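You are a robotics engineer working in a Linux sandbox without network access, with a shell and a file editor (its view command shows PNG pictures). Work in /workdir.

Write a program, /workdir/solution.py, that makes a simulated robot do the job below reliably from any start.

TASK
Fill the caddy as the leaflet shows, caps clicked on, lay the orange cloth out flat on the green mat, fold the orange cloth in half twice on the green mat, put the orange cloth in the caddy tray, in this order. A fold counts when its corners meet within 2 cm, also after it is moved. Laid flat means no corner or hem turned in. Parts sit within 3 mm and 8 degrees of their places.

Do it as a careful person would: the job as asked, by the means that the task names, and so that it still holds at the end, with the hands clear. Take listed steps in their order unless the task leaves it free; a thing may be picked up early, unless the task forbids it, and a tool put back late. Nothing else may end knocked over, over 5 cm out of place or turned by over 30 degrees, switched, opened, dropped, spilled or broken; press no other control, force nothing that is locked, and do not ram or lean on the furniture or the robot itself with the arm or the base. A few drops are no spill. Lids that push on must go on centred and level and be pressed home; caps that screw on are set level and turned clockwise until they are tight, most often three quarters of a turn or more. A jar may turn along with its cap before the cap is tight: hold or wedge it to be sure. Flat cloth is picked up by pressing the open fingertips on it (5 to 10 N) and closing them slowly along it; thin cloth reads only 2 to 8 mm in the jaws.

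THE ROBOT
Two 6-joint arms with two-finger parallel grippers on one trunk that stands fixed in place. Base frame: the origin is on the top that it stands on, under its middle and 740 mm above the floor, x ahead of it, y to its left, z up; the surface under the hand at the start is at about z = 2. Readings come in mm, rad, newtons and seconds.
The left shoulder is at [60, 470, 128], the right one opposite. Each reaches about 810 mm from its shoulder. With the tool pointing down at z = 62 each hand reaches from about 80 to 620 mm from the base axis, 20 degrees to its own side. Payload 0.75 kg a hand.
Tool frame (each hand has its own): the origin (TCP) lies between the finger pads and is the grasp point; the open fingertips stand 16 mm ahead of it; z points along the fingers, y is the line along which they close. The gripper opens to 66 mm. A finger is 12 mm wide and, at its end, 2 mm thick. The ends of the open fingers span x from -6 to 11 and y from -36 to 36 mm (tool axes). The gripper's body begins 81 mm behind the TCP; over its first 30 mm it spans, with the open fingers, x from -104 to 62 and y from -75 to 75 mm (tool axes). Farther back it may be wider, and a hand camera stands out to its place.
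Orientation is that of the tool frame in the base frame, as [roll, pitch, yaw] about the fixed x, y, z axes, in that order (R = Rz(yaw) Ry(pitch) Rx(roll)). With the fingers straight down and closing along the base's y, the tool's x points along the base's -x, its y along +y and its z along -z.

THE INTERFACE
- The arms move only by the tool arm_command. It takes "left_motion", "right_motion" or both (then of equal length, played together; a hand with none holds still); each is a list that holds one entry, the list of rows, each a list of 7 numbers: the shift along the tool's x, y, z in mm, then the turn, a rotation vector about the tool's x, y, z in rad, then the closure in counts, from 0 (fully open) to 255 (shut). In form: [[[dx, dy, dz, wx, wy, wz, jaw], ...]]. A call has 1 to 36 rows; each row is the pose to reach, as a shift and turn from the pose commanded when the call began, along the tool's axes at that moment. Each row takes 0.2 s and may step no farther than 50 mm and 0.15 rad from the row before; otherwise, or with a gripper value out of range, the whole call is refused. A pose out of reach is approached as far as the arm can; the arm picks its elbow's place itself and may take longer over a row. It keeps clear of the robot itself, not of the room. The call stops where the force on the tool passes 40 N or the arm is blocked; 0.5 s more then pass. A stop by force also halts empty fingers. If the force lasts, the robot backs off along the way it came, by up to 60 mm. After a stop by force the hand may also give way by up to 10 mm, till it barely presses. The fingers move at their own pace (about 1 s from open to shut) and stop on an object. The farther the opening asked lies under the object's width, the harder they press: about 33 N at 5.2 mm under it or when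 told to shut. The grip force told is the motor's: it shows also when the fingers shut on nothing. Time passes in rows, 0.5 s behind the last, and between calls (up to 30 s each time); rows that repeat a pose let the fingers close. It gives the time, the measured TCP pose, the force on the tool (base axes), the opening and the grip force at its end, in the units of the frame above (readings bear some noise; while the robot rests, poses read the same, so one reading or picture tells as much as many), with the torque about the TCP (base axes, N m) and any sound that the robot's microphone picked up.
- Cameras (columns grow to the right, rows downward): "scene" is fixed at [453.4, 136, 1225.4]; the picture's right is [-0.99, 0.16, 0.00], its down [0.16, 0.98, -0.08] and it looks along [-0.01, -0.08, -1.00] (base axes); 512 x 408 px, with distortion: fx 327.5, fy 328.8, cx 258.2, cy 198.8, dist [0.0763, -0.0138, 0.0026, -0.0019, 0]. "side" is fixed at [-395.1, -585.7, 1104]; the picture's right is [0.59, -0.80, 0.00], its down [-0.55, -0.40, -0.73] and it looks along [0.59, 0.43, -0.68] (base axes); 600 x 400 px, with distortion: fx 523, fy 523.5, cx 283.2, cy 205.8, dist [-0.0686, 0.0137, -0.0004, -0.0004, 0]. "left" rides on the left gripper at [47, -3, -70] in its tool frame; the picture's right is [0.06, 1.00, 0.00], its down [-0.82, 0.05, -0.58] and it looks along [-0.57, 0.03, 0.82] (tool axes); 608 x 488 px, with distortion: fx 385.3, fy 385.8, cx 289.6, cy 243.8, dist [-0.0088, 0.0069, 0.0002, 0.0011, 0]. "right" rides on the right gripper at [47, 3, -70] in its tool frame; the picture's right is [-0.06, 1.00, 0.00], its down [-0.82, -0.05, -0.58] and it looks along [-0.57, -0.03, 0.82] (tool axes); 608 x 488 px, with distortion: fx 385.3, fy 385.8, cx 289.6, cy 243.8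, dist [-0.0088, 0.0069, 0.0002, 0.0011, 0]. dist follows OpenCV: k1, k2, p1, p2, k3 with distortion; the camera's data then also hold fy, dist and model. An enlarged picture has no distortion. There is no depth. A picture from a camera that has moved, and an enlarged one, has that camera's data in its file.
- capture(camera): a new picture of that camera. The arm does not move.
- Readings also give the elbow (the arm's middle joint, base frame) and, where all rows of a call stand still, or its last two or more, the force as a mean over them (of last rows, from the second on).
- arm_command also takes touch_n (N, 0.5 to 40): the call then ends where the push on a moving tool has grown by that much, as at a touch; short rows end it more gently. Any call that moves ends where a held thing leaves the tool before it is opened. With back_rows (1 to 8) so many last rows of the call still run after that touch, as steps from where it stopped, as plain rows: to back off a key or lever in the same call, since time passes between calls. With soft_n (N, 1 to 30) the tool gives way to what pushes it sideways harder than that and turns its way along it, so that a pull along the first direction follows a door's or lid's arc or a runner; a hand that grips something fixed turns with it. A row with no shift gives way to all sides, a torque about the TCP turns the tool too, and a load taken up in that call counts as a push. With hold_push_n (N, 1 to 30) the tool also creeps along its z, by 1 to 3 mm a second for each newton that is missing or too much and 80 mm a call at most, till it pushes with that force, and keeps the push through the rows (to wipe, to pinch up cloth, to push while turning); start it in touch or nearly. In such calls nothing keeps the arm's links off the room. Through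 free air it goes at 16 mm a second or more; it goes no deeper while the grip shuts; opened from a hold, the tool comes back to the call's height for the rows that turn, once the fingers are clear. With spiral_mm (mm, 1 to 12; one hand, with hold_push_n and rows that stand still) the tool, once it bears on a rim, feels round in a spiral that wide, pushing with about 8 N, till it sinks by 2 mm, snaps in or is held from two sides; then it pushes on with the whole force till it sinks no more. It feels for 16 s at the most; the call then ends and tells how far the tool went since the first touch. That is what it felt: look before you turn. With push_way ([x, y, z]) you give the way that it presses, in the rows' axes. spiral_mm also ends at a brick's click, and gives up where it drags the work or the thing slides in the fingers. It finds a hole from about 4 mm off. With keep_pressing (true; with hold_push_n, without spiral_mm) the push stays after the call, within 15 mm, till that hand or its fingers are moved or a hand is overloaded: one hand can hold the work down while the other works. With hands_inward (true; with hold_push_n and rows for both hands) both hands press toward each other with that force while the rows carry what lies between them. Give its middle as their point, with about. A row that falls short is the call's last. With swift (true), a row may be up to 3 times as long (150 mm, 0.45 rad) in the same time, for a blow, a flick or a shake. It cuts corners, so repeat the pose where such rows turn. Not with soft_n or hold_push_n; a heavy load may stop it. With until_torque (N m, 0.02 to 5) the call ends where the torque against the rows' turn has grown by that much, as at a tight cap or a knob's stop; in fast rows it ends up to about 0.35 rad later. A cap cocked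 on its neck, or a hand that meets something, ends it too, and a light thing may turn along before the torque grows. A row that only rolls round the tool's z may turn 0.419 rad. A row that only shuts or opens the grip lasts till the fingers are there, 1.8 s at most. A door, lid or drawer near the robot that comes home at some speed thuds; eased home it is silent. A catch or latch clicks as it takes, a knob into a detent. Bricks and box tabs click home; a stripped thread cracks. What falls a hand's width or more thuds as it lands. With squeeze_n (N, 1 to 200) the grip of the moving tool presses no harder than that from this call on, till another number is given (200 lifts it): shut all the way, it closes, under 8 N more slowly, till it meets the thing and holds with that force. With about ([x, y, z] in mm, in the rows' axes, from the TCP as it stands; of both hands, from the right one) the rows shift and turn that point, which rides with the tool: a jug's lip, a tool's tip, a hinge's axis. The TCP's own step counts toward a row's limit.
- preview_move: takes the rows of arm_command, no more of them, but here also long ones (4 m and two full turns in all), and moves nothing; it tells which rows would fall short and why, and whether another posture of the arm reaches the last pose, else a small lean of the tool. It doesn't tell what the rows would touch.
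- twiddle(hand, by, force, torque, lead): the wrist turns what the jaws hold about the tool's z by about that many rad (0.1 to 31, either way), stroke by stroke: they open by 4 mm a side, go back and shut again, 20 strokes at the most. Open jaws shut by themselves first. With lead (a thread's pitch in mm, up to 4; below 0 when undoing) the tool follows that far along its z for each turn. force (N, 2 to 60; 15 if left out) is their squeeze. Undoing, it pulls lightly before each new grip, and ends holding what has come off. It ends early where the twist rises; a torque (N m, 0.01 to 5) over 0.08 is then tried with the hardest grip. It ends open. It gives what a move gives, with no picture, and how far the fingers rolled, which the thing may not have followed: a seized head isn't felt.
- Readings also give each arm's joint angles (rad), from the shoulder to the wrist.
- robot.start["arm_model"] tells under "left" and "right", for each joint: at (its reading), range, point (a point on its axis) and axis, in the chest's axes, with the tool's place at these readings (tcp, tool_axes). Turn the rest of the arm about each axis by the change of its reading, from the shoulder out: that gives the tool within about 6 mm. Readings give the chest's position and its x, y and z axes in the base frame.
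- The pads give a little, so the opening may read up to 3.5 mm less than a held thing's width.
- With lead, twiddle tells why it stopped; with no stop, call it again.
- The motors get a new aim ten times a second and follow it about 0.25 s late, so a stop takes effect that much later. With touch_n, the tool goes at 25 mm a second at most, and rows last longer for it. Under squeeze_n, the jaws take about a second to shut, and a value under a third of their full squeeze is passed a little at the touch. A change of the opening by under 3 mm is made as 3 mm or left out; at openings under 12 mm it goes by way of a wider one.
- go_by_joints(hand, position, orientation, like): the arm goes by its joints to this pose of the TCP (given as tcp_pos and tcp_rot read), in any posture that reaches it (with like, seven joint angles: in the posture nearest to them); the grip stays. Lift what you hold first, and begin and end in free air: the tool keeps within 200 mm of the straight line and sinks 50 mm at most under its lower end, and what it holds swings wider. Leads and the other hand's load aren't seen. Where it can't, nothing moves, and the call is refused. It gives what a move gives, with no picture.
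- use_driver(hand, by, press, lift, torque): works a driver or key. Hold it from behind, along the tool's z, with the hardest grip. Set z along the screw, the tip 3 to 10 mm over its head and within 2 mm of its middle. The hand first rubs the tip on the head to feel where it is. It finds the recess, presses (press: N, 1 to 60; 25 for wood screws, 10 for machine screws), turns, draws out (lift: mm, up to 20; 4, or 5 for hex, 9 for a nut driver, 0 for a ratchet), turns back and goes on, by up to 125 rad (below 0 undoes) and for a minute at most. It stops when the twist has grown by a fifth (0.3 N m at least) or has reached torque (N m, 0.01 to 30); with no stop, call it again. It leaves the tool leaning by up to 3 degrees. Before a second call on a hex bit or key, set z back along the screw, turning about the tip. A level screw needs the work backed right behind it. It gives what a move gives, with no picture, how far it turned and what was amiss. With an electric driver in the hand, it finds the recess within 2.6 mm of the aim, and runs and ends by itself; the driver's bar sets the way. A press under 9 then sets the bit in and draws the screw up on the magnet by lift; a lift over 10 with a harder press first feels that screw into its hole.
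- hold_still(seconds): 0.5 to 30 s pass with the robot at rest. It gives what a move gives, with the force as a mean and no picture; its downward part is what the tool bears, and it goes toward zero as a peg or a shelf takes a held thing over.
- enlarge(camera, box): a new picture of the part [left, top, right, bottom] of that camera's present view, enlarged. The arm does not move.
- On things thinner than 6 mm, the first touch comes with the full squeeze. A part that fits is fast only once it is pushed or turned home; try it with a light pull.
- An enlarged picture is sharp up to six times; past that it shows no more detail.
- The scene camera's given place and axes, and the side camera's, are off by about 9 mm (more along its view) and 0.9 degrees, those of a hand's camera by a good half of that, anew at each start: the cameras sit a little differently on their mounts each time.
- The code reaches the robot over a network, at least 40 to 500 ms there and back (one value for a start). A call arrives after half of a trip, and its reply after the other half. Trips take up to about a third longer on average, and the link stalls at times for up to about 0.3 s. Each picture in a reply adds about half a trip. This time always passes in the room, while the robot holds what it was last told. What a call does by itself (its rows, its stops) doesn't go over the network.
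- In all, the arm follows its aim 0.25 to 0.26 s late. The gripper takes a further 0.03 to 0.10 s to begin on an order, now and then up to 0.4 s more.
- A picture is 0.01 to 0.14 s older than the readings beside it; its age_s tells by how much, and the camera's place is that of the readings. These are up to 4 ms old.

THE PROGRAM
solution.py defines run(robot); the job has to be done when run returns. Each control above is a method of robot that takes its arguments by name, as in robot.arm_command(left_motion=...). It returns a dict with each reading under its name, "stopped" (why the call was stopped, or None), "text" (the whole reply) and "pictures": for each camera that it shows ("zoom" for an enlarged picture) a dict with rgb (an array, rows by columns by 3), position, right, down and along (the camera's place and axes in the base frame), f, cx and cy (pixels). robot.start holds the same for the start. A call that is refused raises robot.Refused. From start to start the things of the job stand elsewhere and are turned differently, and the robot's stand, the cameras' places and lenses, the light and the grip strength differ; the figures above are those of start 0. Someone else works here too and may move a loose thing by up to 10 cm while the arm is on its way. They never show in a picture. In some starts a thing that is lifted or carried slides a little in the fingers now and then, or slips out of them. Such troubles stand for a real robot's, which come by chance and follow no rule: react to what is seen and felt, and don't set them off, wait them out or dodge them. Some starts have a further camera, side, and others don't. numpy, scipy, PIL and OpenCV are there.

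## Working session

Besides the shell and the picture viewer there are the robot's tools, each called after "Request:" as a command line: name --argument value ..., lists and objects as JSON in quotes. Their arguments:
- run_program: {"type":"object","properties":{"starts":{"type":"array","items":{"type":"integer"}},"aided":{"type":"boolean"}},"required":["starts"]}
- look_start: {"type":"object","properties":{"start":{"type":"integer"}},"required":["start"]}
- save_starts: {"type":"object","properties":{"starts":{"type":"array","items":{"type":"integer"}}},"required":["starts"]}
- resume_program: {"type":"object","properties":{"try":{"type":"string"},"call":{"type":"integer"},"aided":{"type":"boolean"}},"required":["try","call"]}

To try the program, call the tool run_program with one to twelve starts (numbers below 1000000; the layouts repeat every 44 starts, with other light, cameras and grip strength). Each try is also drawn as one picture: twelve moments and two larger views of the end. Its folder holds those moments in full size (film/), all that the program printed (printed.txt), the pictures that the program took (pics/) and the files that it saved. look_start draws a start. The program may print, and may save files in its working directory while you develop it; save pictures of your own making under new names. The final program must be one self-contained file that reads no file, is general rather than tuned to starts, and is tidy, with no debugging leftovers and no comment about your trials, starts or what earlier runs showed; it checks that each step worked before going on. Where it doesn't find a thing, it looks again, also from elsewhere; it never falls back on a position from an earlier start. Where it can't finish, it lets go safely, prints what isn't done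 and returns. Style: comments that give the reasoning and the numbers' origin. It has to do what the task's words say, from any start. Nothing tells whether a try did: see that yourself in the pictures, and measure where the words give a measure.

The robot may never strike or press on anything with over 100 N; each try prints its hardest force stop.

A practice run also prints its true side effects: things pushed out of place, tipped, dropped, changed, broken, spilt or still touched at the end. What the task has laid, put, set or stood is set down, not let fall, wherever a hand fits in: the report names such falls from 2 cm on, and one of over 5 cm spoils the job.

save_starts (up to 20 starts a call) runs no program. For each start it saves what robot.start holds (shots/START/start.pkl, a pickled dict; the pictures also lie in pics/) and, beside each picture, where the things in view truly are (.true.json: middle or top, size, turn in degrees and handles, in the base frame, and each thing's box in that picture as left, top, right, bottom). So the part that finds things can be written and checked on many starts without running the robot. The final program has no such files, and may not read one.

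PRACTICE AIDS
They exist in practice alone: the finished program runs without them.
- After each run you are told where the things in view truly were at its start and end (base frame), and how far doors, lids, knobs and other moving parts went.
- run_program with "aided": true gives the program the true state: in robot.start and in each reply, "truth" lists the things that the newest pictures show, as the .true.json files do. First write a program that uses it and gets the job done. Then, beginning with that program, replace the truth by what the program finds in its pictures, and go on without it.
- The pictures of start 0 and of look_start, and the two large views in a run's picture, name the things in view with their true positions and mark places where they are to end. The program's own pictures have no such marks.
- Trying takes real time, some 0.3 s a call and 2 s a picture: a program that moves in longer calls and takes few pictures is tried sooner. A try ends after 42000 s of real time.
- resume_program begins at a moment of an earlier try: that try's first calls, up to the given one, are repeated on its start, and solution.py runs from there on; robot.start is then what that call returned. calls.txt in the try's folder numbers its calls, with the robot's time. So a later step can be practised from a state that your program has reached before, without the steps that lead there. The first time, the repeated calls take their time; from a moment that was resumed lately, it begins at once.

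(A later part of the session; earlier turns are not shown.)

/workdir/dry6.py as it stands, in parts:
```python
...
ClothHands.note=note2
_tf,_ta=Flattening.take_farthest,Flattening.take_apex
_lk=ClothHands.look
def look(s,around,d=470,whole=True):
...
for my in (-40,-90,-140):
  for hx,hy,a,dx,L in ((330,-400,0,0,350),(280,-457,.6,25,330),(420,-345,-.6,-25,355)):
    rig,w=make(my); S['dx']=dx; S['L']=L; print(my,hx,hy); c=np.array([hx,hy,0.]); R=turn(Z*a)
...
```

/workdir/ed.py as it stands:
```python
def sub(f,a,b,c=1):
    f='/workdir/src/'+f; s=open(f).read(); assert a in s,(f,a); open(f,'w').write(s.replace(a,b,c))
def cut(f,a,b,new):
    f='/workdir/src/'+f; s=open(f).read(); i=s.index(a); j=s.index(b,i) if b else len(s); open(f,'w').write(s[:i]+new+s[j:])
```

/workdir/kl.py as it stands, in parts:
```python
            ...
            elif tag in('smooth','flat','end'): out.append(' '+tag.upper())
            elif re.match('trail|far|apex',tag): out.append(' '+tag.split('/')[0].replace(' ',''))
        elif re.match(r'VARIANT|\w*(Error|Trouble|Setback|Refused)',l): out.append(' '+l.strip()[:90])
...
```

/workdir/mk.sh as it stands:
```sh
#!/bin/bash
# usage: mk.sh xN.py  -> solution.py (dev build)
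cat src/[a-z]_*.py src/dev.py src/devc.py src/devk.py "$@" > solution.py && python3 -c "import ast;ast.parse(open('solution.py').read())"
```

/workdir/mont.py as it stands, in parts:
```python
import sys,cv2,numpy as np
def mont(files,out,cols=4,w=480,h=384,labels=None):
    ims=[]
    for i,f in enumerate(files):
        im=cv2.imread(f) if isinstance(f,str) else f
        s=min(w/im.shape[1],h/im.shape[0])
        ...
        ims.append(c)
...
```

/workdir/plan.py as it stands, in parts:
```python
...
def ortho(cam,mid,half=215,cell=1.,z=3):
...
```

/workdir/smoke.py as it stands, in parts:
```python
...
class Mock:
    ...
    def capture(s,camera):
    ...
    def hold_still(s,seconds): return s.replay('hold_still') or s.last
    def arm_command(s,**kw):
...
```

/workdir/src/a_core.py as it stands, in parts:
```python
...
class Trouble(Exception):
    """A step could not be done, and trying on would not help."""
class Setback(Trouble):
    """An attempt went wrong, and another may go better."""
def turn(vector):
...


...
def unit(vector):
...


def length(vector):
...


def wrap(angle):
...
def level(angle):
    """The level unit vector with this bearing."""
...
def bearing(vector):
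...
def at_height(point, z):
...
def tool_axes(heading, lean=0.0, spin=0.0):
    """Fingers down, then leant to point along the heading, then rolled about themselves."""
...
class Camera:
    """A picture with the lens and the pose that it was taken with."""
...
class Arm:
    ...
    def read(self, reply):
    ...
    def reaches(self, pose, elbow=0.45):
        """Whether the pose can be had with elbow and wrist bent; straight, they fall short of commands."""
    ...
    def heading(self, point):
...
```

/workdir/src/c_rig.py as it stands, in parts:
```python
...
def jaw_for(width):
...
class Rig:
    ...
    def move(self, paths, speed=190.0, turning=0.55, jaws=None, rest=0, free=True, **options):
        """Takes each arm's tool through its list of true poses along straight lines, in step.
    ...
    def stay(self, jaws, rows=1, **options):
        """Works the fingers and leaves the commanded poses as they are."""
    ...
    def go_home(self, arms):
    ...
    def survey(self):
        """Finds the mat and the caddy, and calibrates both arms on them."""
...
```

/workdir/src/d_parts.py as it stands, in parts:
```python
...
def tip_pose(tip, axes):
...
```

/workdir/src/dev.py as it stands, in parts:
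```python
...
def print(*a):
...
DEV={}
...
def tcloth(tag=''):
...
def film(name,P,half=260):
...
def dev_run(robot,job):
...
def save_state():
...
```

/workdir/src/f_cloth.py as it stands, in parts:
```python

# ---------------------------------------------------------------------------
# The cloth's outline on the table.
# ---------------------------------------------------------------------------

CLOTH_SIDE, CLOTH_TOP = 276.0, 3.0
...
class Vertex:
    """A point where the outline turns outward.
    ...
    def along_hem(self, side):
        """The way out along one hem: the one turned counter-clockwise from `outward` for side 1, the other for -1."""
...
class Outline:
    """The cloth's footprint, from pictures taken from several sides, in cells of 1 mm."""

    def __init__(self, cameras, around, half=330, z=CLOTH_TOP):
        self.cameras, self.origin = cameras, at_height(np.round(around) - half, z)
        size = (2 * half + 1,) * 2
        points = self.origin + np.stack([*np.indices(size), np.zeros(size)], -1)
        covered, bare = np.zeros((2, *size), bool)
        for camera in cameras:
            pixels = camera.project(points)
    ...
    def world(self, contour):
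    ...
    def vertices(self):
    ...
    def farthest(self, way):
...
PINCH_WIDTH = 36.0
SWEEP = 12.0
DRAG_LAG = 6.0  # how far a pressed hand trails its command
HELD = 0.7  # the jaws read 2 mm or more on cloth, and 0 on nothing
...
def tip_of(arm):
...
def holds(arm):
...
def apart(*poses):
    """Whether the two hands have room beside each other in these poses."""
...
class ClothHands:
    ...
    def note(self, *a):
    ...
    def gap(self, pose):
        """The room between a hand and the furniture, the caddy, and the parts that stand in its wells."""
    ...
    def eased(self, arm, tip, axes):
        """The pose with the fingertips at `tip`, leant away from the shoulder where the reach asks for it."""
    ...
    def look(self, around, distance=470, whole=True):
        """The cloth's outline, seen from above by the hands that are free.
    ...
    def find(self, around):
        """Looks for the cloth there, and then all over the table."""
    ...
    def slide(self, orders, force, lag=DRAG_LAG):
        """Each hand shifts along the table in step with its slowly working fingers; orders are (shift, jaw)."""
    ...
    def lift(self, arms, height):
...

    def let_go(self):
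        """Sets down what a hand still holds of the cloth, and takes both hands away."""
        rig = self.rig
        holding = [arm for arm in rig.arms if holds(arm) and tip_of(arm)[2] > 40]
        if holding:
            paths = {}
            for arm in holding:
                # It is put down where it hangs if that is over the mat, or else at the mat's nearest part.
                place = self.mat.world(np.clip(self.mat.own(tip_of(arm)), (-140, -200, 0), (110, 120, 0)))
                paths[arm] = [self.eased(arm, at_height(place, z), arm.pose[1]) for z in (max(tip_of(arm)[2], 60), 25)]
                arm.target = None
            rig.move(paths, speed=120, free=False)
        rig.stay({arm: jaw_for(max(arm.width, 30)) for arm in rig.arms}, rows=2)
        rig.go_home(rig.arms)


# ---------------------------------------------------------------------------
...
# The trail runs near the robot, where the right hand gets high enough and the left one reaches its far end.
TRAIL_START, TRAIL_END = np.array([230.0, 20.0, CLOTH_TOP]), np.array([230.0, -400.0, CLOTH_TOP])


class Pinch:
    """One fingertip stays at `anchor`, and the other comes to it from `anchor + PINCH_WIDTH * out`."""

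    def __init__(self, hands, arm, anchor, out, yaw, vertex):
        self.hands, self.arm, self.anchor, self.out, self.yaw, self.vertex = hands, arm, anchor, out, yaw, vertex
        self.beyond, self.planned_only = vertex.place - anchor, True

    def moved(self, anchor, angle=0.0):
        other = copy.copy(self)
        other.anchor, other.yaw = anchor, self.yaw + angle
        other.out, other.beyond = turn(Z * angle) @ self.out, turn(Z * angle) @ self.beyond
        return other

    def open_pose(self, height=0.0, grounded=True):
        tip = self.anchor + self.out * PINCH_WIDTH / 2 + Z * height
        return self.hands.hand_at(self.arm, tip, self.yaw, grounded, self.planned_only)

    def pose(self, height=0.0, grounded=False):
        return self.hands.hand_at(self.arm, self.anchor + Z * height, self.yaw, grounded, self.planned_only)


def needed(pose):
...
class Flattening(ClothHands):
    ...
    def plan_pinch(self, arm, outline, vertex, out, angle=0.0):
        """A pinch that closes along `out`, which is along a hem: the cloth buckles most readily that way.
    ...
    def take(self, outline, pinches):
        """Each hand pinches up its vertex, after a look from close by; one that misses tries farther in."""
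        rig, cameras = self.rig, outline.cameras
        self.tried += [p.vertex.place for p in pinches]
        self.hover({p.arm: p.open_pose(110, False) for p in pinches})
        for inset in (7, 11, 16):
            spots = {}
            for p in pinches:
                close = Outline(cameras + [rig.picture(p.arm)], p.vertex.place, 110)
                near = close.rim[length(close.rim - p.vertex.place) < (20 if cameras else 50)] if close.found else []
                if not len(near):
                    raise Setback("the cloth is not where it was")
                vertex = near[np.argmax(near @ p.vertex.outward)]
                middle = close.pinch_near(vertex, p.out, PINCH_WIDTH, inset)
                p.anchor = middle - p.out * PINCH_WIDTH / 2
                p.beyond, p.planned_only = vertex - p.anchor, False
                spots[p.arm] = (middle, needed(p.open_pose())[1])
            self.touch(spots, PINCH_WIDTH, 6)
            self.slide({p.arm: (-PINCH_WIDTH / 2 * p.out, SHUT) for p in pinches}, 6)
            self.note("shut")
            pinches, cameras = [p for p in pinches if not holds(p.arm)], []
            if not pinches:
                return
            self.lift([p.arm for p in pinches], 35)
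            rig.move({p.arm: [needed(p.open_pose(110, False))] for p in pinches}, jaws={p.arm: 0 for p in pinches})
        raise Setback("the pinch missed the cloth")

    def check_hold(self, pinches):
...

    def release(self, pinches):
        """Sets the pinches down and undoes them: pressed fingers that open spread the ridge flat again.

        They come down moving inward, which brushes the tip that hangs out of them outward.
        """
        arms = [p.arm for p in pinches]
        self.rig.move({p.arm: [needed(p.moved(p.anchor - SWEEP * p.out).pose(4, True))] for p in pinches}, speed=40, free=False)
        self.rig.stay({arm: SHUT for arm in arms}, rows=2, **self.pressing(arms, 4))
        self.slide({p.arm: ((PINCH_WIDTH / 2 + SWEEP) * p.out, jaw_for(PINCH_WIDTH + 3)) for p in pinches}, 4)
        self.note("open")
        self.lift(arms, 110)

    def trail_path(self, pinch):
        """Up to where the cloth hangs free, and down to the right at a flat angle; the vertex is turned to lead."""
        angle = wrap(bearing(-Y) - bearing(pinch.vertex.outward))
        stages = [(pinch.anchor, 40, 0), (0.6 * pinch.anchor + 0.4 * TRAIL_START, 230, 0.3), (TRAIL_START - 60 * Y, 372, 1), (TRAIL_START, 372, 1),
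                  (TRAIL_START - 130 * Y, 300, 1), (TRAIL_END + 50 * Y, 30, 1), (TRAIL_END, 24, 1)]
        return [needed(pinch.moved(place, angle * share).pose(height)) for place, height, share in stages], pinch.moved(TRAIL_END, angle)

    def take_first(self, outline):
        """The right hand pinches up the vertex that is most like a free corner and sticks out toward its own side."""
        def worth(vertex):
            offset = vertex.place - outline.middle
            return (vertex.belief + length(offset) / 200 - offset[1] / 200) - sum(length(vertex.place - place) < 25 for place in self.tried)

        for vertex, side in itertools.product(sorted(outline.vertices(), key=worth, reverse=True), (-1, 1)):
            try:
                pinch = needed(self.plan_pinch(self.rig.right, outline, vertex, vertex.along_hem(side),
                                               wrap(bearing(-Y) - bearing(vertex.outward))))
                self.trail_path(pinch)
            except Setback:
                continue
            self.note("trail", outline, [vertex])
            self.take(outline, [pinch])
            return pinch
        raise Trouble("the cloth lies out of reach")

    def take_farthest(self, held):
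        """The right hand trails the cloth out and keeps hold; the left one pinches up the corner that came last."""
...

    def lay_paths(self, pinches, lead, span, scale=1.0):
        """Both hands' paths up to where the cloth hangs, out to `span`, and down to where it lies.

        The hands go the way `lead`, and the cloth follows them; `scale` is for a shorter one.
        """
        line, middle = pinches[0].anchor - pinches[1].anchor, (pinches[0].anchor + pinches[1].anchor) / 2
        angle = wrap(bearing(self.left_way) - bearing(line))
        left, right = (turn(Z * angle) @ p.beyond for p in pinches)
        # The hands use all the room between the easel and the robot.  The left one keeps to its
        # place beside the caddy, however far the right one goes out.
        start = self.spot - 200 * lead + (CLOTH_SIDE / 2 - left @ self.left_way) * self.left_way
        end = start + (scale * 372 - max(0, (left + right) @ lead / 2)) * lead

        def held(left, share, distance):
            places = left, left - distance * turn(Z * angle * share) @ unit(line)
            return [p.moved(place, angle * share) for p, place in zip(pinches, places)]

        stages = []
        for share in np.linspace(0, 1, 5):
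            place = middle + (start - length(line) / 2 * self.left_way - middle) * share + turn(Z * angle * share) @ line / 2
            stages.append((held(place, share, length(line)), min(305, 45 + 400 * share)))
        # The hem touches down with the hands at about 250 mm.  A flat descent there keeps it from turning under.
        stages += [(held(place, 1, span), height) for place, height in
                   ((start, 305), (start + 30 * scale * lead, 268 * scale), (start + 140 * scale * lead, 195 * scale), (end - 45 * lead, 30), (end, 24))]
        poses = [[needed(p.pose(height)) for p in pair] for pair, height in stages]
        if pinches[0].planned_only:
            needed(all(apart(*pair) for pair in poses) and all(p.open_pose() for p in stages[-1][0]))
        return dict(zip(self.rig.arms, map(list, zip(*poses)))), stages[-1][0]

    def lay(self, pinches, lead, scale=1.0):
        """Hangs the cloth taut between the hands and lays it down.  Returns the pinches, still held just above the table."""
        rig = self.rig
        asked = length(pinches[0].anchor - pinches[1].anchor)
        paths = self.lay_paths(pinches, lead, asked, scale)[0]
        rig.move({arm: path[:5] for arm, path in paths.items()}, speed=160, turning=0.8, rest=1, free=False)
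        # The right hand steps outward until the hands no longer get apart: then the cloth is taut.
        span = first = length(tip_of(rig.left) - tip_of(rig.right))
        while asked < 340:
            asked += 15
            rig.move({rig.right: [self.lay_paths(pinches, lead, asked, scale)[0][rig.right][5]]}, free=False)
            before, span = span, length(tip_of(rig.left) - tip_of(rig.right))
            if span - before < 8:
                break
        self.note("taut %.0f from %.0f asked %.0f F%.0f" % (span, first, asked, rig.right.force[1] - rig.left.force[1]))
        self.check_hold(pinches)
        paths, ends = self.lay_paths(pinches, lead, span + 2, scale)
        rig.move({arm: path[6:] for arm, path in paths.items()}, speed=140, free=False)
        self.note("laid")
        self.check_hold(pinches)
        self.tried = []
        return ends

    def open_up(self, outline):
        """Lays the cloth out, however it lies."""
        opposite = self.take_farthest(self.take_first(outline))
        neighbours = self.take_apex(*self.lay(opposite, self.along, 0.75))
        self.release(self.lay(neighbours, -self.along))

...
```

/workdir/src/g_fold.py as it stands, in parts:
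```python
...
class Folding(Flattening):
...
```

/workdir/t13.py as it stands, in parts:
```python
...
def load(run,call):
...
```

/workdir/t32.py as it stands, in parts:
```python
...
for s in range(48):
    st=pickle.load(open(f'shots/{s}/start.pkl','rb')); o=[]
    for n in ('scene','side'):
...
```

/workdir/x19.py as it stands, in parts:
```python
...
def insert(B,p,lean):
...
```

View /workdir/v/a.png

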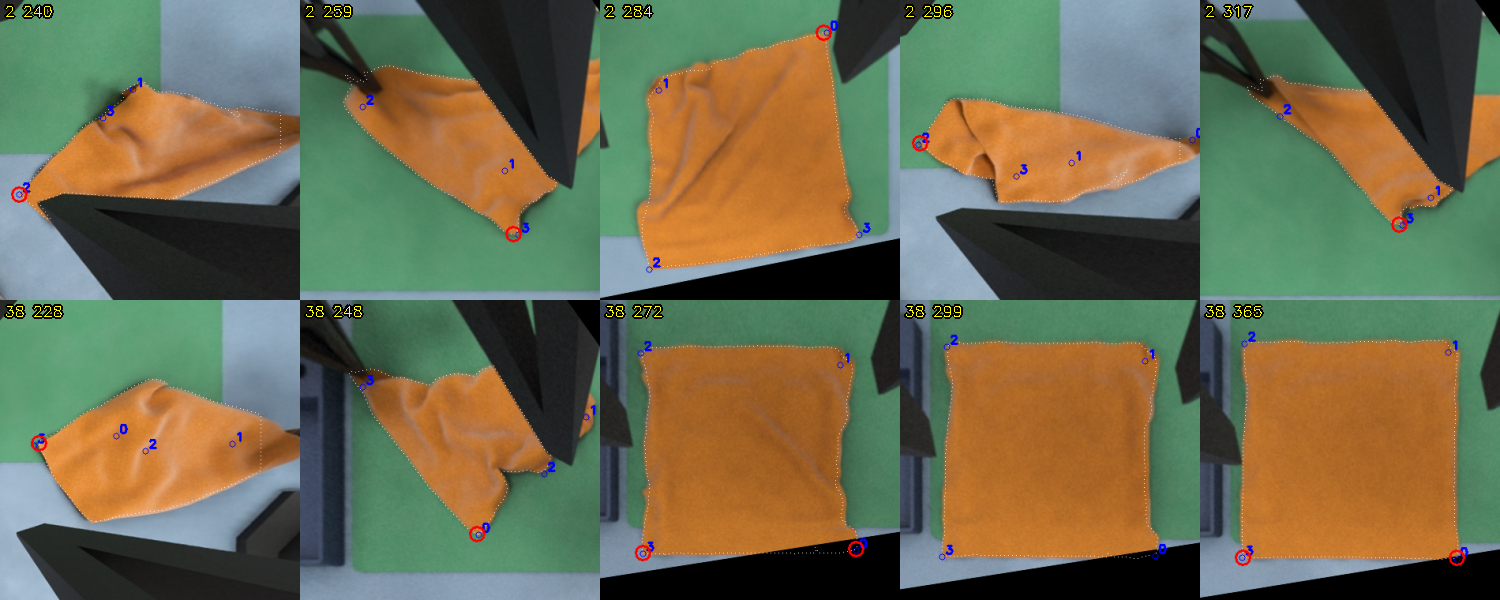

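```bash
cd /workdir
cat > x34.py <<'E'
def job(rig):
    r=rig.robot; r.quiet=True; DEV['shots']=0; rig.survey(); save_state(); rig.caddy.empty=set(); w=Folding(rig); arm=rig.right
    o=w.find(rig.mat.world([0,-330,0])); p=w.take_first(o)
    def see(tag,pic=False):
        r.capture(camera='scene')
        if pic: film('side',tip_of(arm)-190*Z,230)
        C=tcloth(); print('H',tag,'t=%.0f'%r.last['time_s'],'w=%.0f'%(time.time()-r.t0),arm.width,'below',(tip_of(arm)[2]-C[:,2]).round())
    P=np.array([330,-330,0.])
    def at(z,dy=0): return tip_pose(at_height(P,z)+dy*Y,turn(np.cross(level(arm.heading(P)),Z)*0.7)@tool_axes(p.yaw))
    rig.move({arm:[needed(p.pose(40)),at(300),at(420)]},speed=170,free=False); see('hung',1)
    r.hold_still(seconds=5); see('5s')
    def shake(poses):
        base=arm.aim; rows=[[*map(float,base[1].T@(q[0]-at(420)[0])),0,0,0,255] for q in poses]
        rep=r.arm_command(right_motion=[rows],swift=True); arm.read(rep); print('  shake',rep['stopped'],rep['text'][:150].replace('\n',' '))
    shake([at(z) for z in (520,520,400,520,400,520,400,520,400,420)]); see('vert1',1)
    shake([at(z) for z in (520,520,400,400,520,520,400,400,520,520,400,400,420)]); see('vert2')
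    shake([at(420,y) for y in (60,-60,60,-60,60,-60,60,-60,0)]); r.hold_still(seconds=1); see('side',1)
def run(robot): dev_run(robot,job)
E
./mk.sh x34.py
```

```text
(no output)
```

Request:
run_program --starts '[2,10,14,26]' --aided true

```text
start 2: the program ran to its end; ended at 101 s after 58 calls; force stops 0; side effects: ck cloth is still touched; picture: runs/052_start2/film.png
truly, at the start (base frame, mm): screen spray middle [657.0, 304.0, 45.0], turned -129.0 degrees; putty pot middle [499.0, 484.0, 22.0], turned -152.0 degrees; red dust brush middle [663.0, 216.0, 39.0], turned -74.0 degrees; yellow swab tube middle [504.0, 308.0, 35.0], turned -109.0 degrees; teal spray cap middle [672.0, 74.0, 13.0], turned -77.0 degrees; purple pot cap middle [609.0, 366.0, 5.0], turned -14.0 degrees; black tube cap middle [547.0, 377.0, 7.0], turned -16.0 degrees; orange cloth middle [294.0, -376.0, 21.0], its own corners [[261.0, -414.0, 1.0], [331.0, -473.0, 1.0], [273.0, -443.0, 45.0], [328.0, -278.0, 1.0]], 22% lying open; green mat top [374.0, -40.0, 2.0], turned -90.0 degrees; caddy tray top [306.0, 280.0, 4.0], turned -90.0 degrees; yellow mended phone middle [467.0, 755.0, 77.0], turned -90.0 degrees; green mended phone middle [467.0, 675.0, 77.0], turned -90.0 degrees; test charger middle [345.0, 795.0, 19.0], turned -90.0 degrees; blue mended phone middle [467.0, 835.0, 77.0], turned -90.0 degrees; black mended phone middle [467.0, 595.0, 77.0], turned -90.0 degrees; charging lead plug middle [324.0, 602.0, 4.0], turned 0.0 degrees
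truly, at the end (base frame, mm): screen spray middle [657.0, 304.0, 45.0], turned -129.0 degrees; putty pot middle [499.0, 484.0, 22.0], turned -152.0 degrees; red dust brush middle [663.0, 216.0, 39.0], turned -74.0 degrees; yellow swab tube middle [504.0, 308.0, 35.0], turned -109.0 degrees; teal spray cap middle [672.0, 74.0, 13.0], turned -77.0 degrees; purple pot cap middle [609.0, 366.0, 5.0], turned -14.0 degrees; black tube cap middle [547.0, 377.0, 7.0], turned -16.0 degrees; orange cloth middle [310.0, -337.0, 281.0], its own corners [[286.0, -313.0, 212.0], [350.0, -349.0, 408.0], [375.0, -330.0, 218.0], [278.0, -368.0, 110.0]], 14% lying open; green mat top [374.0, -40.0, 2.0], turned -90.0 degrees; caddy tray top [306.0, 280.0, 4.0], turned -90.0 degrees; white charging lead middle [303.0, 494.0, 2.0]; white charging lead middle [225.0, 494.0, 2.0]; white charging lead middle [381.0, 494.0, 2.0]; care caddy middle [337.0, 280.0, 12.0], turned -90.0 degrees; black mended phone middle [467.0, 595.0, 77.0], turned -90.0 degrees; charging lead plug middle [282.0, 602.0, 4.0], turned 0.0 degrees

start 10: the program ran to its end; ended at 95 s after 58 calls; force stops 0; side effects: ck cloth is still touched; picture: runs/052_start10/film.png
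truly, at the start (base frame, mm): screen spray middle [661.0, 253.0, 45.0], turned -46.0 degrees; putty pot middle [625.0, -15.0, 22.0], turned 48.0 degrees; red dust brush middle [581.0, 103.0, 39.0], turned -122.0 degrees; yellow swab tube middle [577.0, 416.0, 35.0], turned 78.0 degrees; teal spray cap middle [543.0, 273.0, 13.0], turned -173.0 degrees; purple pot cap middle [538.0, 167.0, 5.0], turned 30.0 degrees; black tube cap middle [475.0, 413.0, 7.0], turned -12.0 degrees; orange cloth middle [324.0, -454.0, 23.0], its own corners [[289.0, -455.0, 1.0], [329.0, -543.0, 1.0], [270.0, -472.0, 40.0], [378.0, -355.0, 2.0]], 19% lying open; green mat top [374.0, -90.0, 2.0], turned -90.0 degrees; caddy tray top [306.0, 230.0, 4.0], turned -90.0 degrees; test charger middle [345.0, 745.0, 19.0], turned -90.0 degrees; yellow mended phone middle [467.0, 705.0, 77.0], turned -90.0 degrees; blue mended phone middle [467.0, 785.0, 77.0], turned -90.0 degrees; green mended phone middle [467.0, 625.0, 77.0], turned -90.0 degrees; white mended phone middle [467.0, 865.0, 77.0], turned -90.0 degrees; black mended phone middle [467.0, 545.0, 77.0], turned -90.0 degrees
truly, at the end (base frame, mm): screen spray middle [661.0, 253.0, 45.0], turned -46.0 degrees; putty pot middle [625.0, -15.0, 22.0], turned 48.0 degrees; red dust brush middle [581.0, 103.0, 39.0], turned -122.0 degrees; yellow swab tube middle [577.0, 416.0, 35.0], turned 78.0 degrees; teal spray cap middle [543.0, 273.0, 13.0], turned -173.0 degrees; purple pot cap middle [538.0, 167.0, 5.0], turned 30.0 degrees; black tube cap middle [475.0, 413.0, 7.0], turned -12.0 degrees; orange cloth middle [316.0, -299.0, 363.0], its own corners [[349.0, -290.0, 348.0], [347.0, -356.0, 381.0], [376.0, -322.0,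 292.0], [264.0, -294.0, 218.0]], 13% lying open; green mat top [374.0, -90.0, 2.0], turned -90.0 degrees; caddy tray top [306.0, 230.0, 4.0], turned -90.0 degrees; white charging lead middle [303.0, 444.0, 2.0]; white charging lead middle [225.0, 444.0, 2.0]; white charging lead middle [381.0, 444.0, 2.0]; black mended phone middle [467.0, 545.0, 77.0], turned -90.0 degrees; charging lead plug middle [282.0, 552.0, 4.0], turned 0.0 degrees; charging lead plug middle [324.0, 552.0, 4.0], turned 0.0 degrees

start 14: the program ran to its end; ended at 98 s after 58 calls; force stops 0; side effects: ck cloth is still touched; picture: runs/052_start14/film.png
truly, at the start (base frame, mm): screen spray middle [506.0, 259.0, 45.0], turned -78.0 degrees; putty pot middle [670.0, 296.0, 22.0], turned 136.0 degrees; red dust brush middle [524.0, 202.0, 39.0], turned -87.0 degrees; yellow swab tube middle [524.0, 508.0, 35.0], turned 11.0 degrees; teal spray cap middle [695.0, 86.0, 13.0], turned -30.0 degrees; purple pot cap middle [565.0, 392.0, 5.0], turned 52.0 degrees; black tube cap middle [594.0, 86.0, 7.0], turned 19.0 degrees; orange cloth middle [421.0, -372.0, 23.0], its own corners [[379.0, -409.0, 1.0], [418.0, -478.0, 1.0], [376.0, -410.0, 45.0], [470.0, -321.0, 1.0]], 19% lying open; green mat top [374.0, -40.0, 2.0], turned -90.0 degrees; caddy tray top [306.0, 280.0, 4.0], turned -90.0 degrees; yellow mended phone middle [467.0, 755.0, 77.0], turned -90.0 degrees; green mended phone middle [467.0, 675.0, 77.0], turned -90.0 degrees; test charger middle [345.0, 795.0, 19.0], turned -90.0 degrees; blue mended phone middle [467.0, 835.0, 77.0], turned -90.0 degrees; black mended phone middle [467.0, 595.0, 77.0], turned -90.0 degrees; charging lead plug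 middle [324.0, 602.0, 4.0], turned 0.0 degrees
truly, at the end (base frame, mm): screen spray middle [506.0, 259.0, 45.0], turned -78.0 degrees; putty pot middle [670.0, 296.0, 22.0], turned 136.0 degrees; red dust brush middle [524.0, 202.0, 39.0], turned -87.0 degrees; yellow swab tube middle [524.0, 508.0, 35.0], turned 11.0 degrees; teal spray cap middle [695.0, 86.0, 13.0], turned -30.0 degrees; purple pot cap middle [565.0, 392.0, 5.0], turned 52.0 degrees; black tube cap middle [594.0, 86.0, 7.0], turned 19.0 degrees; orange cloth middle [319.0, -310.0, 306.0], its own corners [[323.0, -307.0, 292.0], [349.0, -343.0, 404.0], [316.0, -346.0, 202.0], [273.0, -294.0, 142.0]], 14% lying open; green mat top [374.0, -40.0, 2.0], turned -90.0 degrees; caddy tray top [306.0, 280.0, 4.0], turned -90.0 degrees; white charging lead middle [303.0, 494.0, 2.0]; white charging lead middle [225.0, 494.0, 2.0]; white charging lead middle [381.0, 494.0, 2.0]; care caddy middle [337.0, 280.0, 12.0], turned -90.0 degrees; black mended phone middle [467.0, 595.0, 77.0], turned -90.0 degrees; charging lead plug middle [282.0, 602.0, 4.0], turned 0.0 degrees

start 26: the program ran to its end; ended at 109 s after 60 calls; force stops 0; side effects: ck cloth is still touched; picture: runs/052_start26/film.png
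truly, at the start (base frame, mm): screen spray middle [660.0, 297.0, 45.0], turned 61.0 degrees; putty pot middle [688.0, 61.0, 22.0], turned -71.0 degrees; red dust brush middle [600.0, 271.0, 39.0], turned -101.0 degrees; yellow swab tube middle [629.0, 79.0, 35.0], turned 121.0 degrees; teal spray cap middle [524.0, 273.0, 13.0], turned -169.0 degrees; purple pot cap middle [522.0, 198.0, 5.0], turned 103.0 degrees; black tube cap middle [626.0, 201.0, 7.0], turned -59.0 degrees; orange cloth middle [350.0, -439.0, 21.0], its own corners [[340.0, -459.0, 1.0], [418.0, -509.0, 17.0], [354.0, -506.0, 21.0], [366.0, -367.0, 5.0]], 20% lying open; green mat top [374.0, -90.0, 2.0], turned -90.0 degrees; caddy tray top [306.0, 230.0, 4.0], turned -90.0 degrees; yellow mended phone middle [467.0, 705.0, 77.0], turned -90.0 degrees; blue mended phone middle [467.0, 785.0, 77.0], turned -90.0 degrees; test charger middle [345.0, 745.0, 19.0], turned -90.0 degrees; green mended phone middle [467.0, 625.0, 77.0], turned -90.0 degrees; white mended phone middle [467.0, 865.0, 77.0], turned -90.0 degrees; black mended phone middle [467.0, 545.0, 77.0], turned -90.0 degrees
truly, at the end (base frame, mm): screen spray middle [660.0, 297.0, 45.0], turned 61.0 degrees; putty pot middle [688.0, 61.0, 22.0], turned -71.0 degrees; red dust brush middle [600.0, 271.0, 39.0], turned -101.0 degrees; yellow swab tube middle [629.0, 79.0, 35.0], turned 121.0 degrees; teal spray cap middle [524.0, 273.0, 13.0], turned -169.0 degrees; purple pot cap middle [522.0, 198.0, 5.0], turned 103.0 degrees; black tube cap middle [626.0, 201.0, 7.0], turned -59.0 degrees; orange cloth middle [307.0, -332.0, 265.0], its own corners [[360.0, -356.0, 188.0], [335.0, -347.0, 407.0], [360.0, -329.0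, 203.0], [284.0, -306.0, 96.0]], 15% lying open; green mat top [374.0, -90.0, 2.0], turned -90.0 degrees; caddy tray top [306.0, 230.0, 4.0], turned -90.0 degrees; white charging lead middle [303.0, 444.0, 2.0]; white charging lead middle [225.0, 444.0, 2.0]; white charging lead middle [381.0, 444.0, 2.0]; black mended phone middle [467.0, 545.0, 77.0], turned -90.0 degrees; charging lead plug middle [282.0, 552.0, 4.0], turned 0.0 degrees; charging lead plug middle [324.0, 552.0, 4.0], turned 0.0 degrees
```

```bash
cd /workdir; for d in runs/052_*; do echo $d; grep -E '^H|shake|Error|Setback|Refused|TEXT' $d/out.txt | cut -c1-130; done | head -50
```

```text
runs/052_start10
H hung t=71 w=312 3.1 below [ 39.  32. 109. 187.]
H 5s t=77 w=390 3.1 below [ 38.  31. 108. 187.]
  shake None time_s: 83.0 left_tcp_pos: [292.2, 395.7, 280.4] left_tcp_rot: [3.131, -0.017, 2.788] left_wrist_force: [0.7, -1.5, 0
H vert1 t=83 w=498 3.1 below [ 39.  33. 110. 187.]
  shake None time_s: 88.9 left_tcp_pos: [292.1, 395.9, 280.6] left_tcp_rot: [3.131, -0.017, 2.789] left_wrist_force: [0.1, -1.0, -
H vert2 t=89 w=597 3.1 below [ 38.  32. 109. 187.]
  shake None time_s: 92.5 left_tcp_pos: [292.1, 396.0, 280.7] left_tcp_rot: [3.13, -0.017, 2.789] left_wrist_force: [-0.1, -2.1, 1
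H side t=94 w=685 3.1 below [ 71.  38. 128. 202.]
runs/052_start14
H hung t=73 w=296 2.1 below [122.  12. 213. 266.]
H 5s t=80 w=391 2.1 below [122.  11. 213. 265.]
  shake None time_s: 85.5 left_tcp_pos: [297.8, 398.0, 279.0] left_tcp_rot: [3.131, 0.009, 2.836] left_wrist_force: [0.8, -0.7, 1.
H vert1 t=86 w=482 2.1 below [123.  12. 213. 266.]
  shake None time_s: 91.6 left_tcp_pos: [297.7, 398.2, 279.1] left_tcp_rot: [3.131, 0.009, 2.836] left_wrist_force: [1.5, -1.6, 0.
H vert2 t=92 w=552 2.1 below [122.  12. 213. 266.]
  shake None time_s: 95.3 left_tcp_pos: [297.6, 398.3, 279.1] left_tcp_rot: [3.131, 0.009, 2.836] left_wrist_force: [0.2, -1.1, 0.
H side t=97 w=621 2.1 below [125.  13. 216. 275.]
runs/052_start2
H hung t=76 w=287 2.0 below [196.   9. 198. 302.]
H 5s t=83 w=347 2.0 below [196.   7. 194. 301.]
  shake None time_s: 88.4 left_tcp_pos: [297.4, 388.6, 280.2] left_tcp_rot: [-3.028, 0.021, 2.808] left_wrist_force: [1.2, -0.7, 0
H vert1 t=88 w=419 2.0 below [198.   9. 197. 303.]
  shake None time_s: 94.5 left_tcp_pos: [297.2, 388.7, 280.2] left_tcp_rot: [-3.028, 0.021, 2.808] left_wrist_force: [1.3, 0.2, 0.
H vert2 t=94 w=489 2.0 below [197.   9. 197. 302.]
  shake None time_s: 98.4 left_tcp_pos: [297.1, 388.8, 280.2] left_tcp_rot: [-3.028, 0.021, 2.808] left_wrist_force: [1.5, -0.3, 0
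H side t=100 w=556 2.0 below [208.  10. 199. 308.]
runs/052_start26
H hung t=82 w=306 1.6 below [222.   8. 205. 314.]
H 5s t=89 w=362 1.6 below [222.   7. 204. 313.]
  shake None time_s: 95.1 left_tcp_pos: [292.2, 385.2, 280.8] left_tcp_rot: [-3.065, -0.002, 2.81] left_wrist_force: [0.7, -0.6, 0
H vert1 t=95 w=435 1.6 below [224.   9. 205. 315.]
  shake None time_s: 101.4 left_tcp_pos: [292.1, 385.3, 280.8] left_tcp_rot: [-3.065, -0.002, 2.81] left_wrist_force: [-0.4, -0.2,
H vert2 t=101 w=502 1.6 below [223.   8. 205. 313.]
  shake None time_s: 105.5 left_tcp_pos: [292.1, 385.3, 280.8] left_tcp_rot: [-3.065, -0.002, 2.81] left_wrist_force: [0.0, -1.0, 
H side t=107 w=566 1.6 below [226.   9. 213. 319.]
```

```bash
cd /workdir && python3 mont.py v/a.png 4 375 300 $(for s in 2 10 14 26; do ls runs/052_start$s/pics/*zoom*.png | head -1; done) $(for s in 2 10 14 26; do ls runs/052_start$s/pics/*zoom*.png | tail -1; done)
```

```text
(no output)
```

View /workdir/v/a.png

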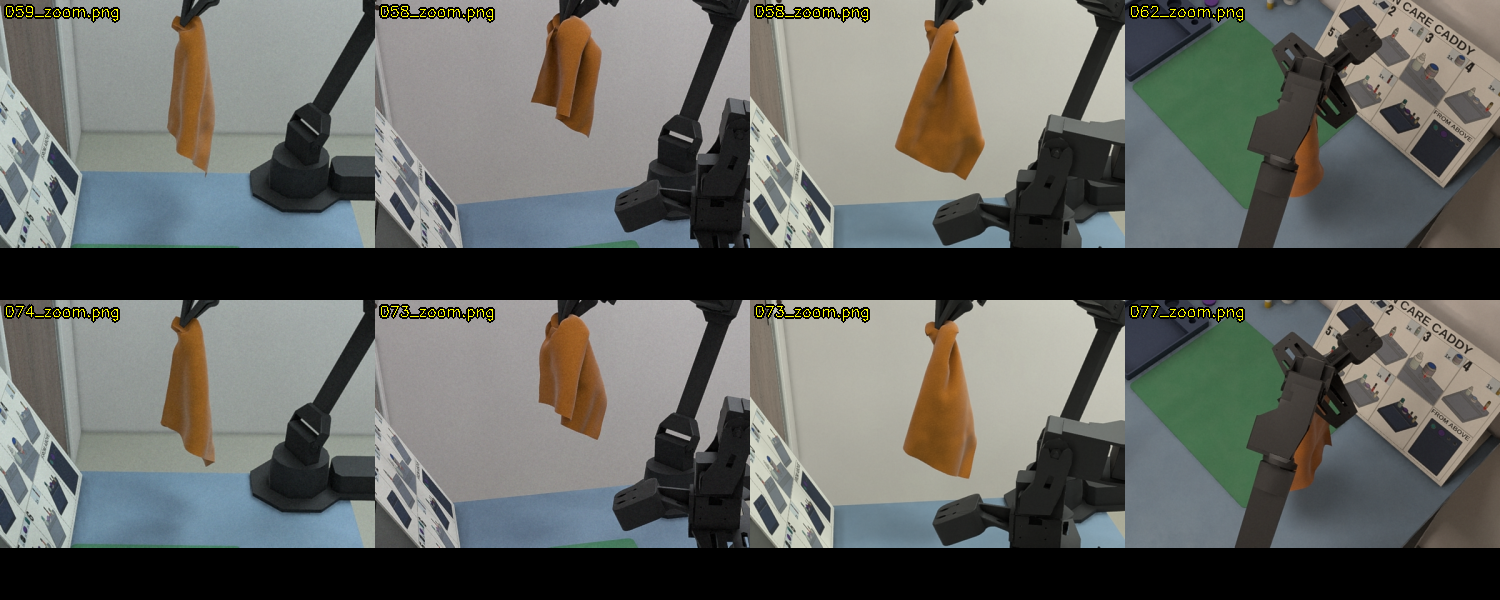

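```bash
cd /workdir; grep -n "def room_gap" -A16 src/*.py | cut -d- -f3- | head -24; python3 - <<'E'
from plan import *
ims=[]
for s in (0,26,38):
    st=pickle.load(open(f'shots/{s}/start.pkl','rb')); c=Camera(st['pictures']['scene']); im,px=ortho(c,np.array([330,-480,0]),330,1.5)
    for y in range(-800,-200,100): cv2.line(im,px((660,y)),px((620,y)),(0,0,255)); cv2.putText(im,str(y),px((610,y+25)),0,.4,(0,0,255))
    ims.append(im)
mont(ims,'v/a.png',3,440,440,['0','26','38'])
E
```

```text
src/d_parts.py:286:def room_gap(mat, points):
    """How far these points stay from the wall, the leaflet's easel and the phones' rack."""
    own = mat.own(points)
    # The leaflet leans back by 25 degrees; 19 are reckoned with.
    return min(376 - own[:, 0].max(), box_gap(own - 0.35 * own[:, 2:] * X, (168, -480, 0), (400, -22, 275)).min(),
               box_gap(own, (50, 588, 0), (140, 1000, 148)).min(), box_gap(own, (140, 588, 0), (400, 1000, 300)).min())


def part_gap(part, points):
    along = (points - part.foot) @ part.axis
    beyond = np.c_[length(points - part.foot - along[:, None] * part.axis) - part.radius,
                   np.abs(along - part.height / 2) - part.height / 2]
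    return (length(np.maximum(beyond, 0)) + np.minimum(beyond.max(1), 0)).min()


def tip_pose(tip, axes):
    return np.asarray(tip, float) - axes @ TIP, axes
```

View /workdir/v/a.png

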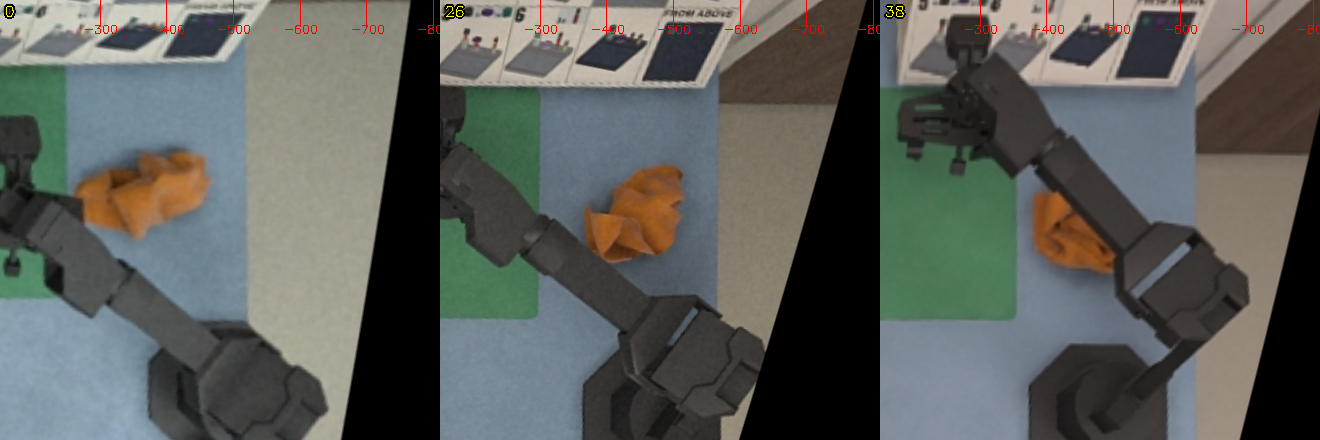

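```bash
cd /workdir; cat > /tmp/e.py <<'E'
import sys; sys.path.insert(0,'/workdir')
from ed import *
F='f_cloth.py'
sub(F,'SWEEP = 12.0\n','')
cut(F,'''    def let_go(self):''','''

# ---------------------------------------------------------------------------
# Laying the cloth out flat.''','''    def let_go(self):
        """Lays down what the hands still hold of the cloth, and takes them away."""
        rig = self.rig
        high = [arm for arm in rig.arms if holds(arm) and tip_of(arm)[2] > 40]
        rig.go_home([arm for arm in rig.arms if not holds(arm)])
        paths = {}
        for arm in high:
            # It comes down aslant, toward the mat's farther end, so that the cloth doesn't pile up.
            own, side = self.mat.own(tip_of(arm)), np.sign(arm.shoulder[1])
            place = self.mat.world([-150 if own[0] > -30 else 70, side * np.clip(side * own[1], 100, 170), 0])
            paths[arm], arm.target = [self.eased(arm, at_height(place, 14), arm.pose[1])], None
        if paths:
            rig.move(paths, speed=120, free=False)
        rig.stay({arm: jaw_for(max(arm.width, 30)) for arm in rig.arms}, rows=2)
        rig.go_home(rig.arms)
''')
sub(F,'np.array([230.0, -400.0, CLOTH_TOP])','np.array([230.0, -415.0, CLOTH_TOP])')
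sub(F,'(20 if cameras else 50)','(30 if cameras else 50)')
cut(F,'''    def release(self, pinches):''','''    def trail_path(''','''    def release(self, pinches):
        """Lets go just above the table: a tip that is turned under would be pressed into a lasting crease.

        The inner finger stays, and the outer one brushes the ridge outward.
        """
        self.rig.move({p.arm: [needed(p.pose(5))] for p in pinches}, speed=50, free=False)
        self.slide({p.arm: (22 * p.out, jaw_for(44)) for p in pinches}, 0, 2)
        self.note("open")
        self.lift([p.arm for p in pinches], 120)

''')
cut(F,'''    def take_first(''','''    def lay_paths(''','''    def take_first(self, outline, toward):
        """The right hand pinches up the vertex that is most like a free corner and sticks out that way."""
        def worth(vertex):
            offset = vertex.place - outline.middle
            return vertex.belief + (length(offset) + offset @ toward) / 200 - sum(length(vertex.place - place) < 25 for place in self.tried)

        for vertex, side in itertools.product(sorted(outline.vertices(), key=worth, reverse=True), (1, -1)):
            try:
                pinch = needed(self.plan_pinch(self.rig.right, outline, vertex, vertex.along_hem(side),
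                                               wrap(bearing(-Y) - bearing(vertex.outward))))
                self.trail_path(pinch)
            except Setback:
                continue
            self.note("trail", outline, [vertex])
            self.take(outline, [pinch])
            return pinch
        raise Trouble("the cloth lies out of reach")

    def vertex_toward(self, place, way):
        """The free hand looks at that place; returns the outline, and its outermost vertex that way."""
        outline = self.look(place, 340, False)
        if not outline.found:
            raise Setback("the cloth is not where it was")
        return outline, Vertex(outline.rim, outline.farthest(way))

    def take_opposite(self, outline):
        """The right hand trails the cloth out and keeps hold; the left one pinches up the corner that came last."""
        rig, toward = self.rig, -Y * (outline.area < 0.3 * CLOTH_SIDE ** 2)
        for _ in range(3):
            path, held = self.trail_path(self.take_first(outline, toward))
            rig.move({held.arm: path[:4]}, speed=170, turning=0.9, rest=2, free=False)
            rig.move({held.arm: path[4:]}, speed=170, free=False)
            self.check_hold([held])
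            outline, vertex = self.vertex_toward(TRAIL_END + 330 * Y, Y)
            self.note("far %.1f/%.0f" % (vertex.flaw, length(vertex.place - held.anchor)), outline, [vertex])
            # From a pinch at one corner to the opposite one it is 350 mm.  If it is much less, the
            # fingers have more layers than one; then the cloth is drawn straight and taken by its far end.
            if vertex.flaw < 2.3 and length(vertex.place - held.anchor) > 318:
                pinch = needed(self.plan_pinch(rig.left, outline, vertex, vertex.along_hem(-1), np.pi / 4))
                self.take(outline, [pinch])
                return pinch, held
            held = held.moved(held.anchor - 55 * Y)
            rig.move({held.arm: [needed(held.pose(20))]}, speed=100, free=False)
            self.release([held])
            outline, toward, self.tried = self.find(TRAIL_END + 130 * Y), 0.5 * Y, []
        raise Setback("the cloth does not hang out straight")

    def take_apex(self, held, other):
        """The right hand lets its end of the triangle go, and pinches up the apex, where the top layer is the longer one."""
        rig = self.rig
        self.release([other])
        outline, vertex = self.vertex_toward((held.anchor + other.anchor) / 2 - 195 * self.along, -self.along)
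        self.note("apex %.1f" % vertex.flaw, outline, [vertex])
        line = unit(held.anchor - vertex.place)
        pinch = needed(self.plan_pinch(rig.right, outline, vertex, vertex.along_hem(1), wrap(bearing(self.left_way) - bearing(line))))
        # The left hand leans out of the way if it has to.
        poses = (tip_pose(tip_of(rig.left), turn(np.cross(Z, line) * lean) @ rig.left.pose[1]) for lean in (0, 0.25, 0.5))
        rig.move({rig.left: [needed(next((pose for pose in poses if rig.left.reaches(pose) and self.gap(pose) > 3 and all(
            apart(pose, other) for other in (pinch.pose(0, True), pinch.open_pose(110, False)))), None))]}, free=False)
        self.take(outline, [pinch])
        return held, pinch

''')
sub(F,'''            stages.append((held(place, share, length(line)), min(305, 45 + 400 * share)))''','''            stages.append((held(place, share, first), min(305, 45 + 400 * share)))''')
sub(F,'''        stages = []
        for share in np.linspace(0, 1, 5):
            place = middle + (start - length(line) / 2 * self.left_way - middle) * share + turn(Z * angle * share) @ line / 2
''','''        stages, first = [], max(NARROWEST, length(line))
        for share in np.linspace(0, 1, 5):
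            place = middle + (start - first / 2 * self.left_way - middle) * share + first / 2 * turn(Z * angle * share) @ unit(line)
''')
sub(F,'''        asked = length(pinches[0].anchor - pinches[1].anchor)
        paths = self.lay_paths''','''        asked = max(NARROWEST, length(pinches[0].anchor - pinches[1].anchor))
        paths = self.lay_paths''')
sub(F,'''

class Pinch:''','''
NARROWEST = 185.0  # between upright hands, each 150 mm wide


class Pinch:''')
sub(F,'self.take_farthest(self.take_first(outline))','self.take_opposite(outline)')
sub('../kl.py',"out.append(' '+tag.split('/')[0].replace(' ',''))","out.append(' '+tag.rsplit('/',1)[0].replace(' ',''))")
sub('../dry6.py','_tf,_ta=Flattening.take_farthest,Flattening.take_apex\n','')
sub('../dry6.py','(280,-457,.6,25,330)','(280,-457,.6,55,330)')
E
python3 /tmp/e.py && ./mk.sh x30.py && python3 dry6.py 2>&1 | grep -v "shut\|again True" | cut -c1-190 | head -30; python3 - <<'E'
import re,json,numpy as np,glob
for d in sorted(glob.glob('runs/051_*')):
    o=[]
    for l in open(d+'/out.txt'):
        p=l.split('|')
        if l.startswith('K ') and p[1].startswith('far'):
            C=np.array(json.loads(re.match(r'(\[\[.*\]\])',p[3])[1])); c=int(p[1].split()[2][1]); o.append('%s:%.0f'%(p[1].split()[1],np.linalg.norm(C[c,:2]-[230,-400])))
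    print(d[-2:],o)
E
```

```text
-40 330 -400
-40 280 -457
-40 420 -345
-90 330 -400
-90 280 -457
-90 420 -345
-140 330 -400
-140 280 -457
-140 420 -345
10 ['0.8:177', '0.6:303', '4.1:276']
14 ['1.7:256']
19 ['0.6:319']
t2 ['7.7:226', '1.3:209', '1.5:284', '0.2:342', '0.9:331', '3.4:284']
22 ['0.7:316']
26 ['4.9:255']
38 ['0.8:279', '2.7:175', '2.6:321', '1.7:190', '3.1:244', '0.7:287']
t9 ['0.7:330']
```

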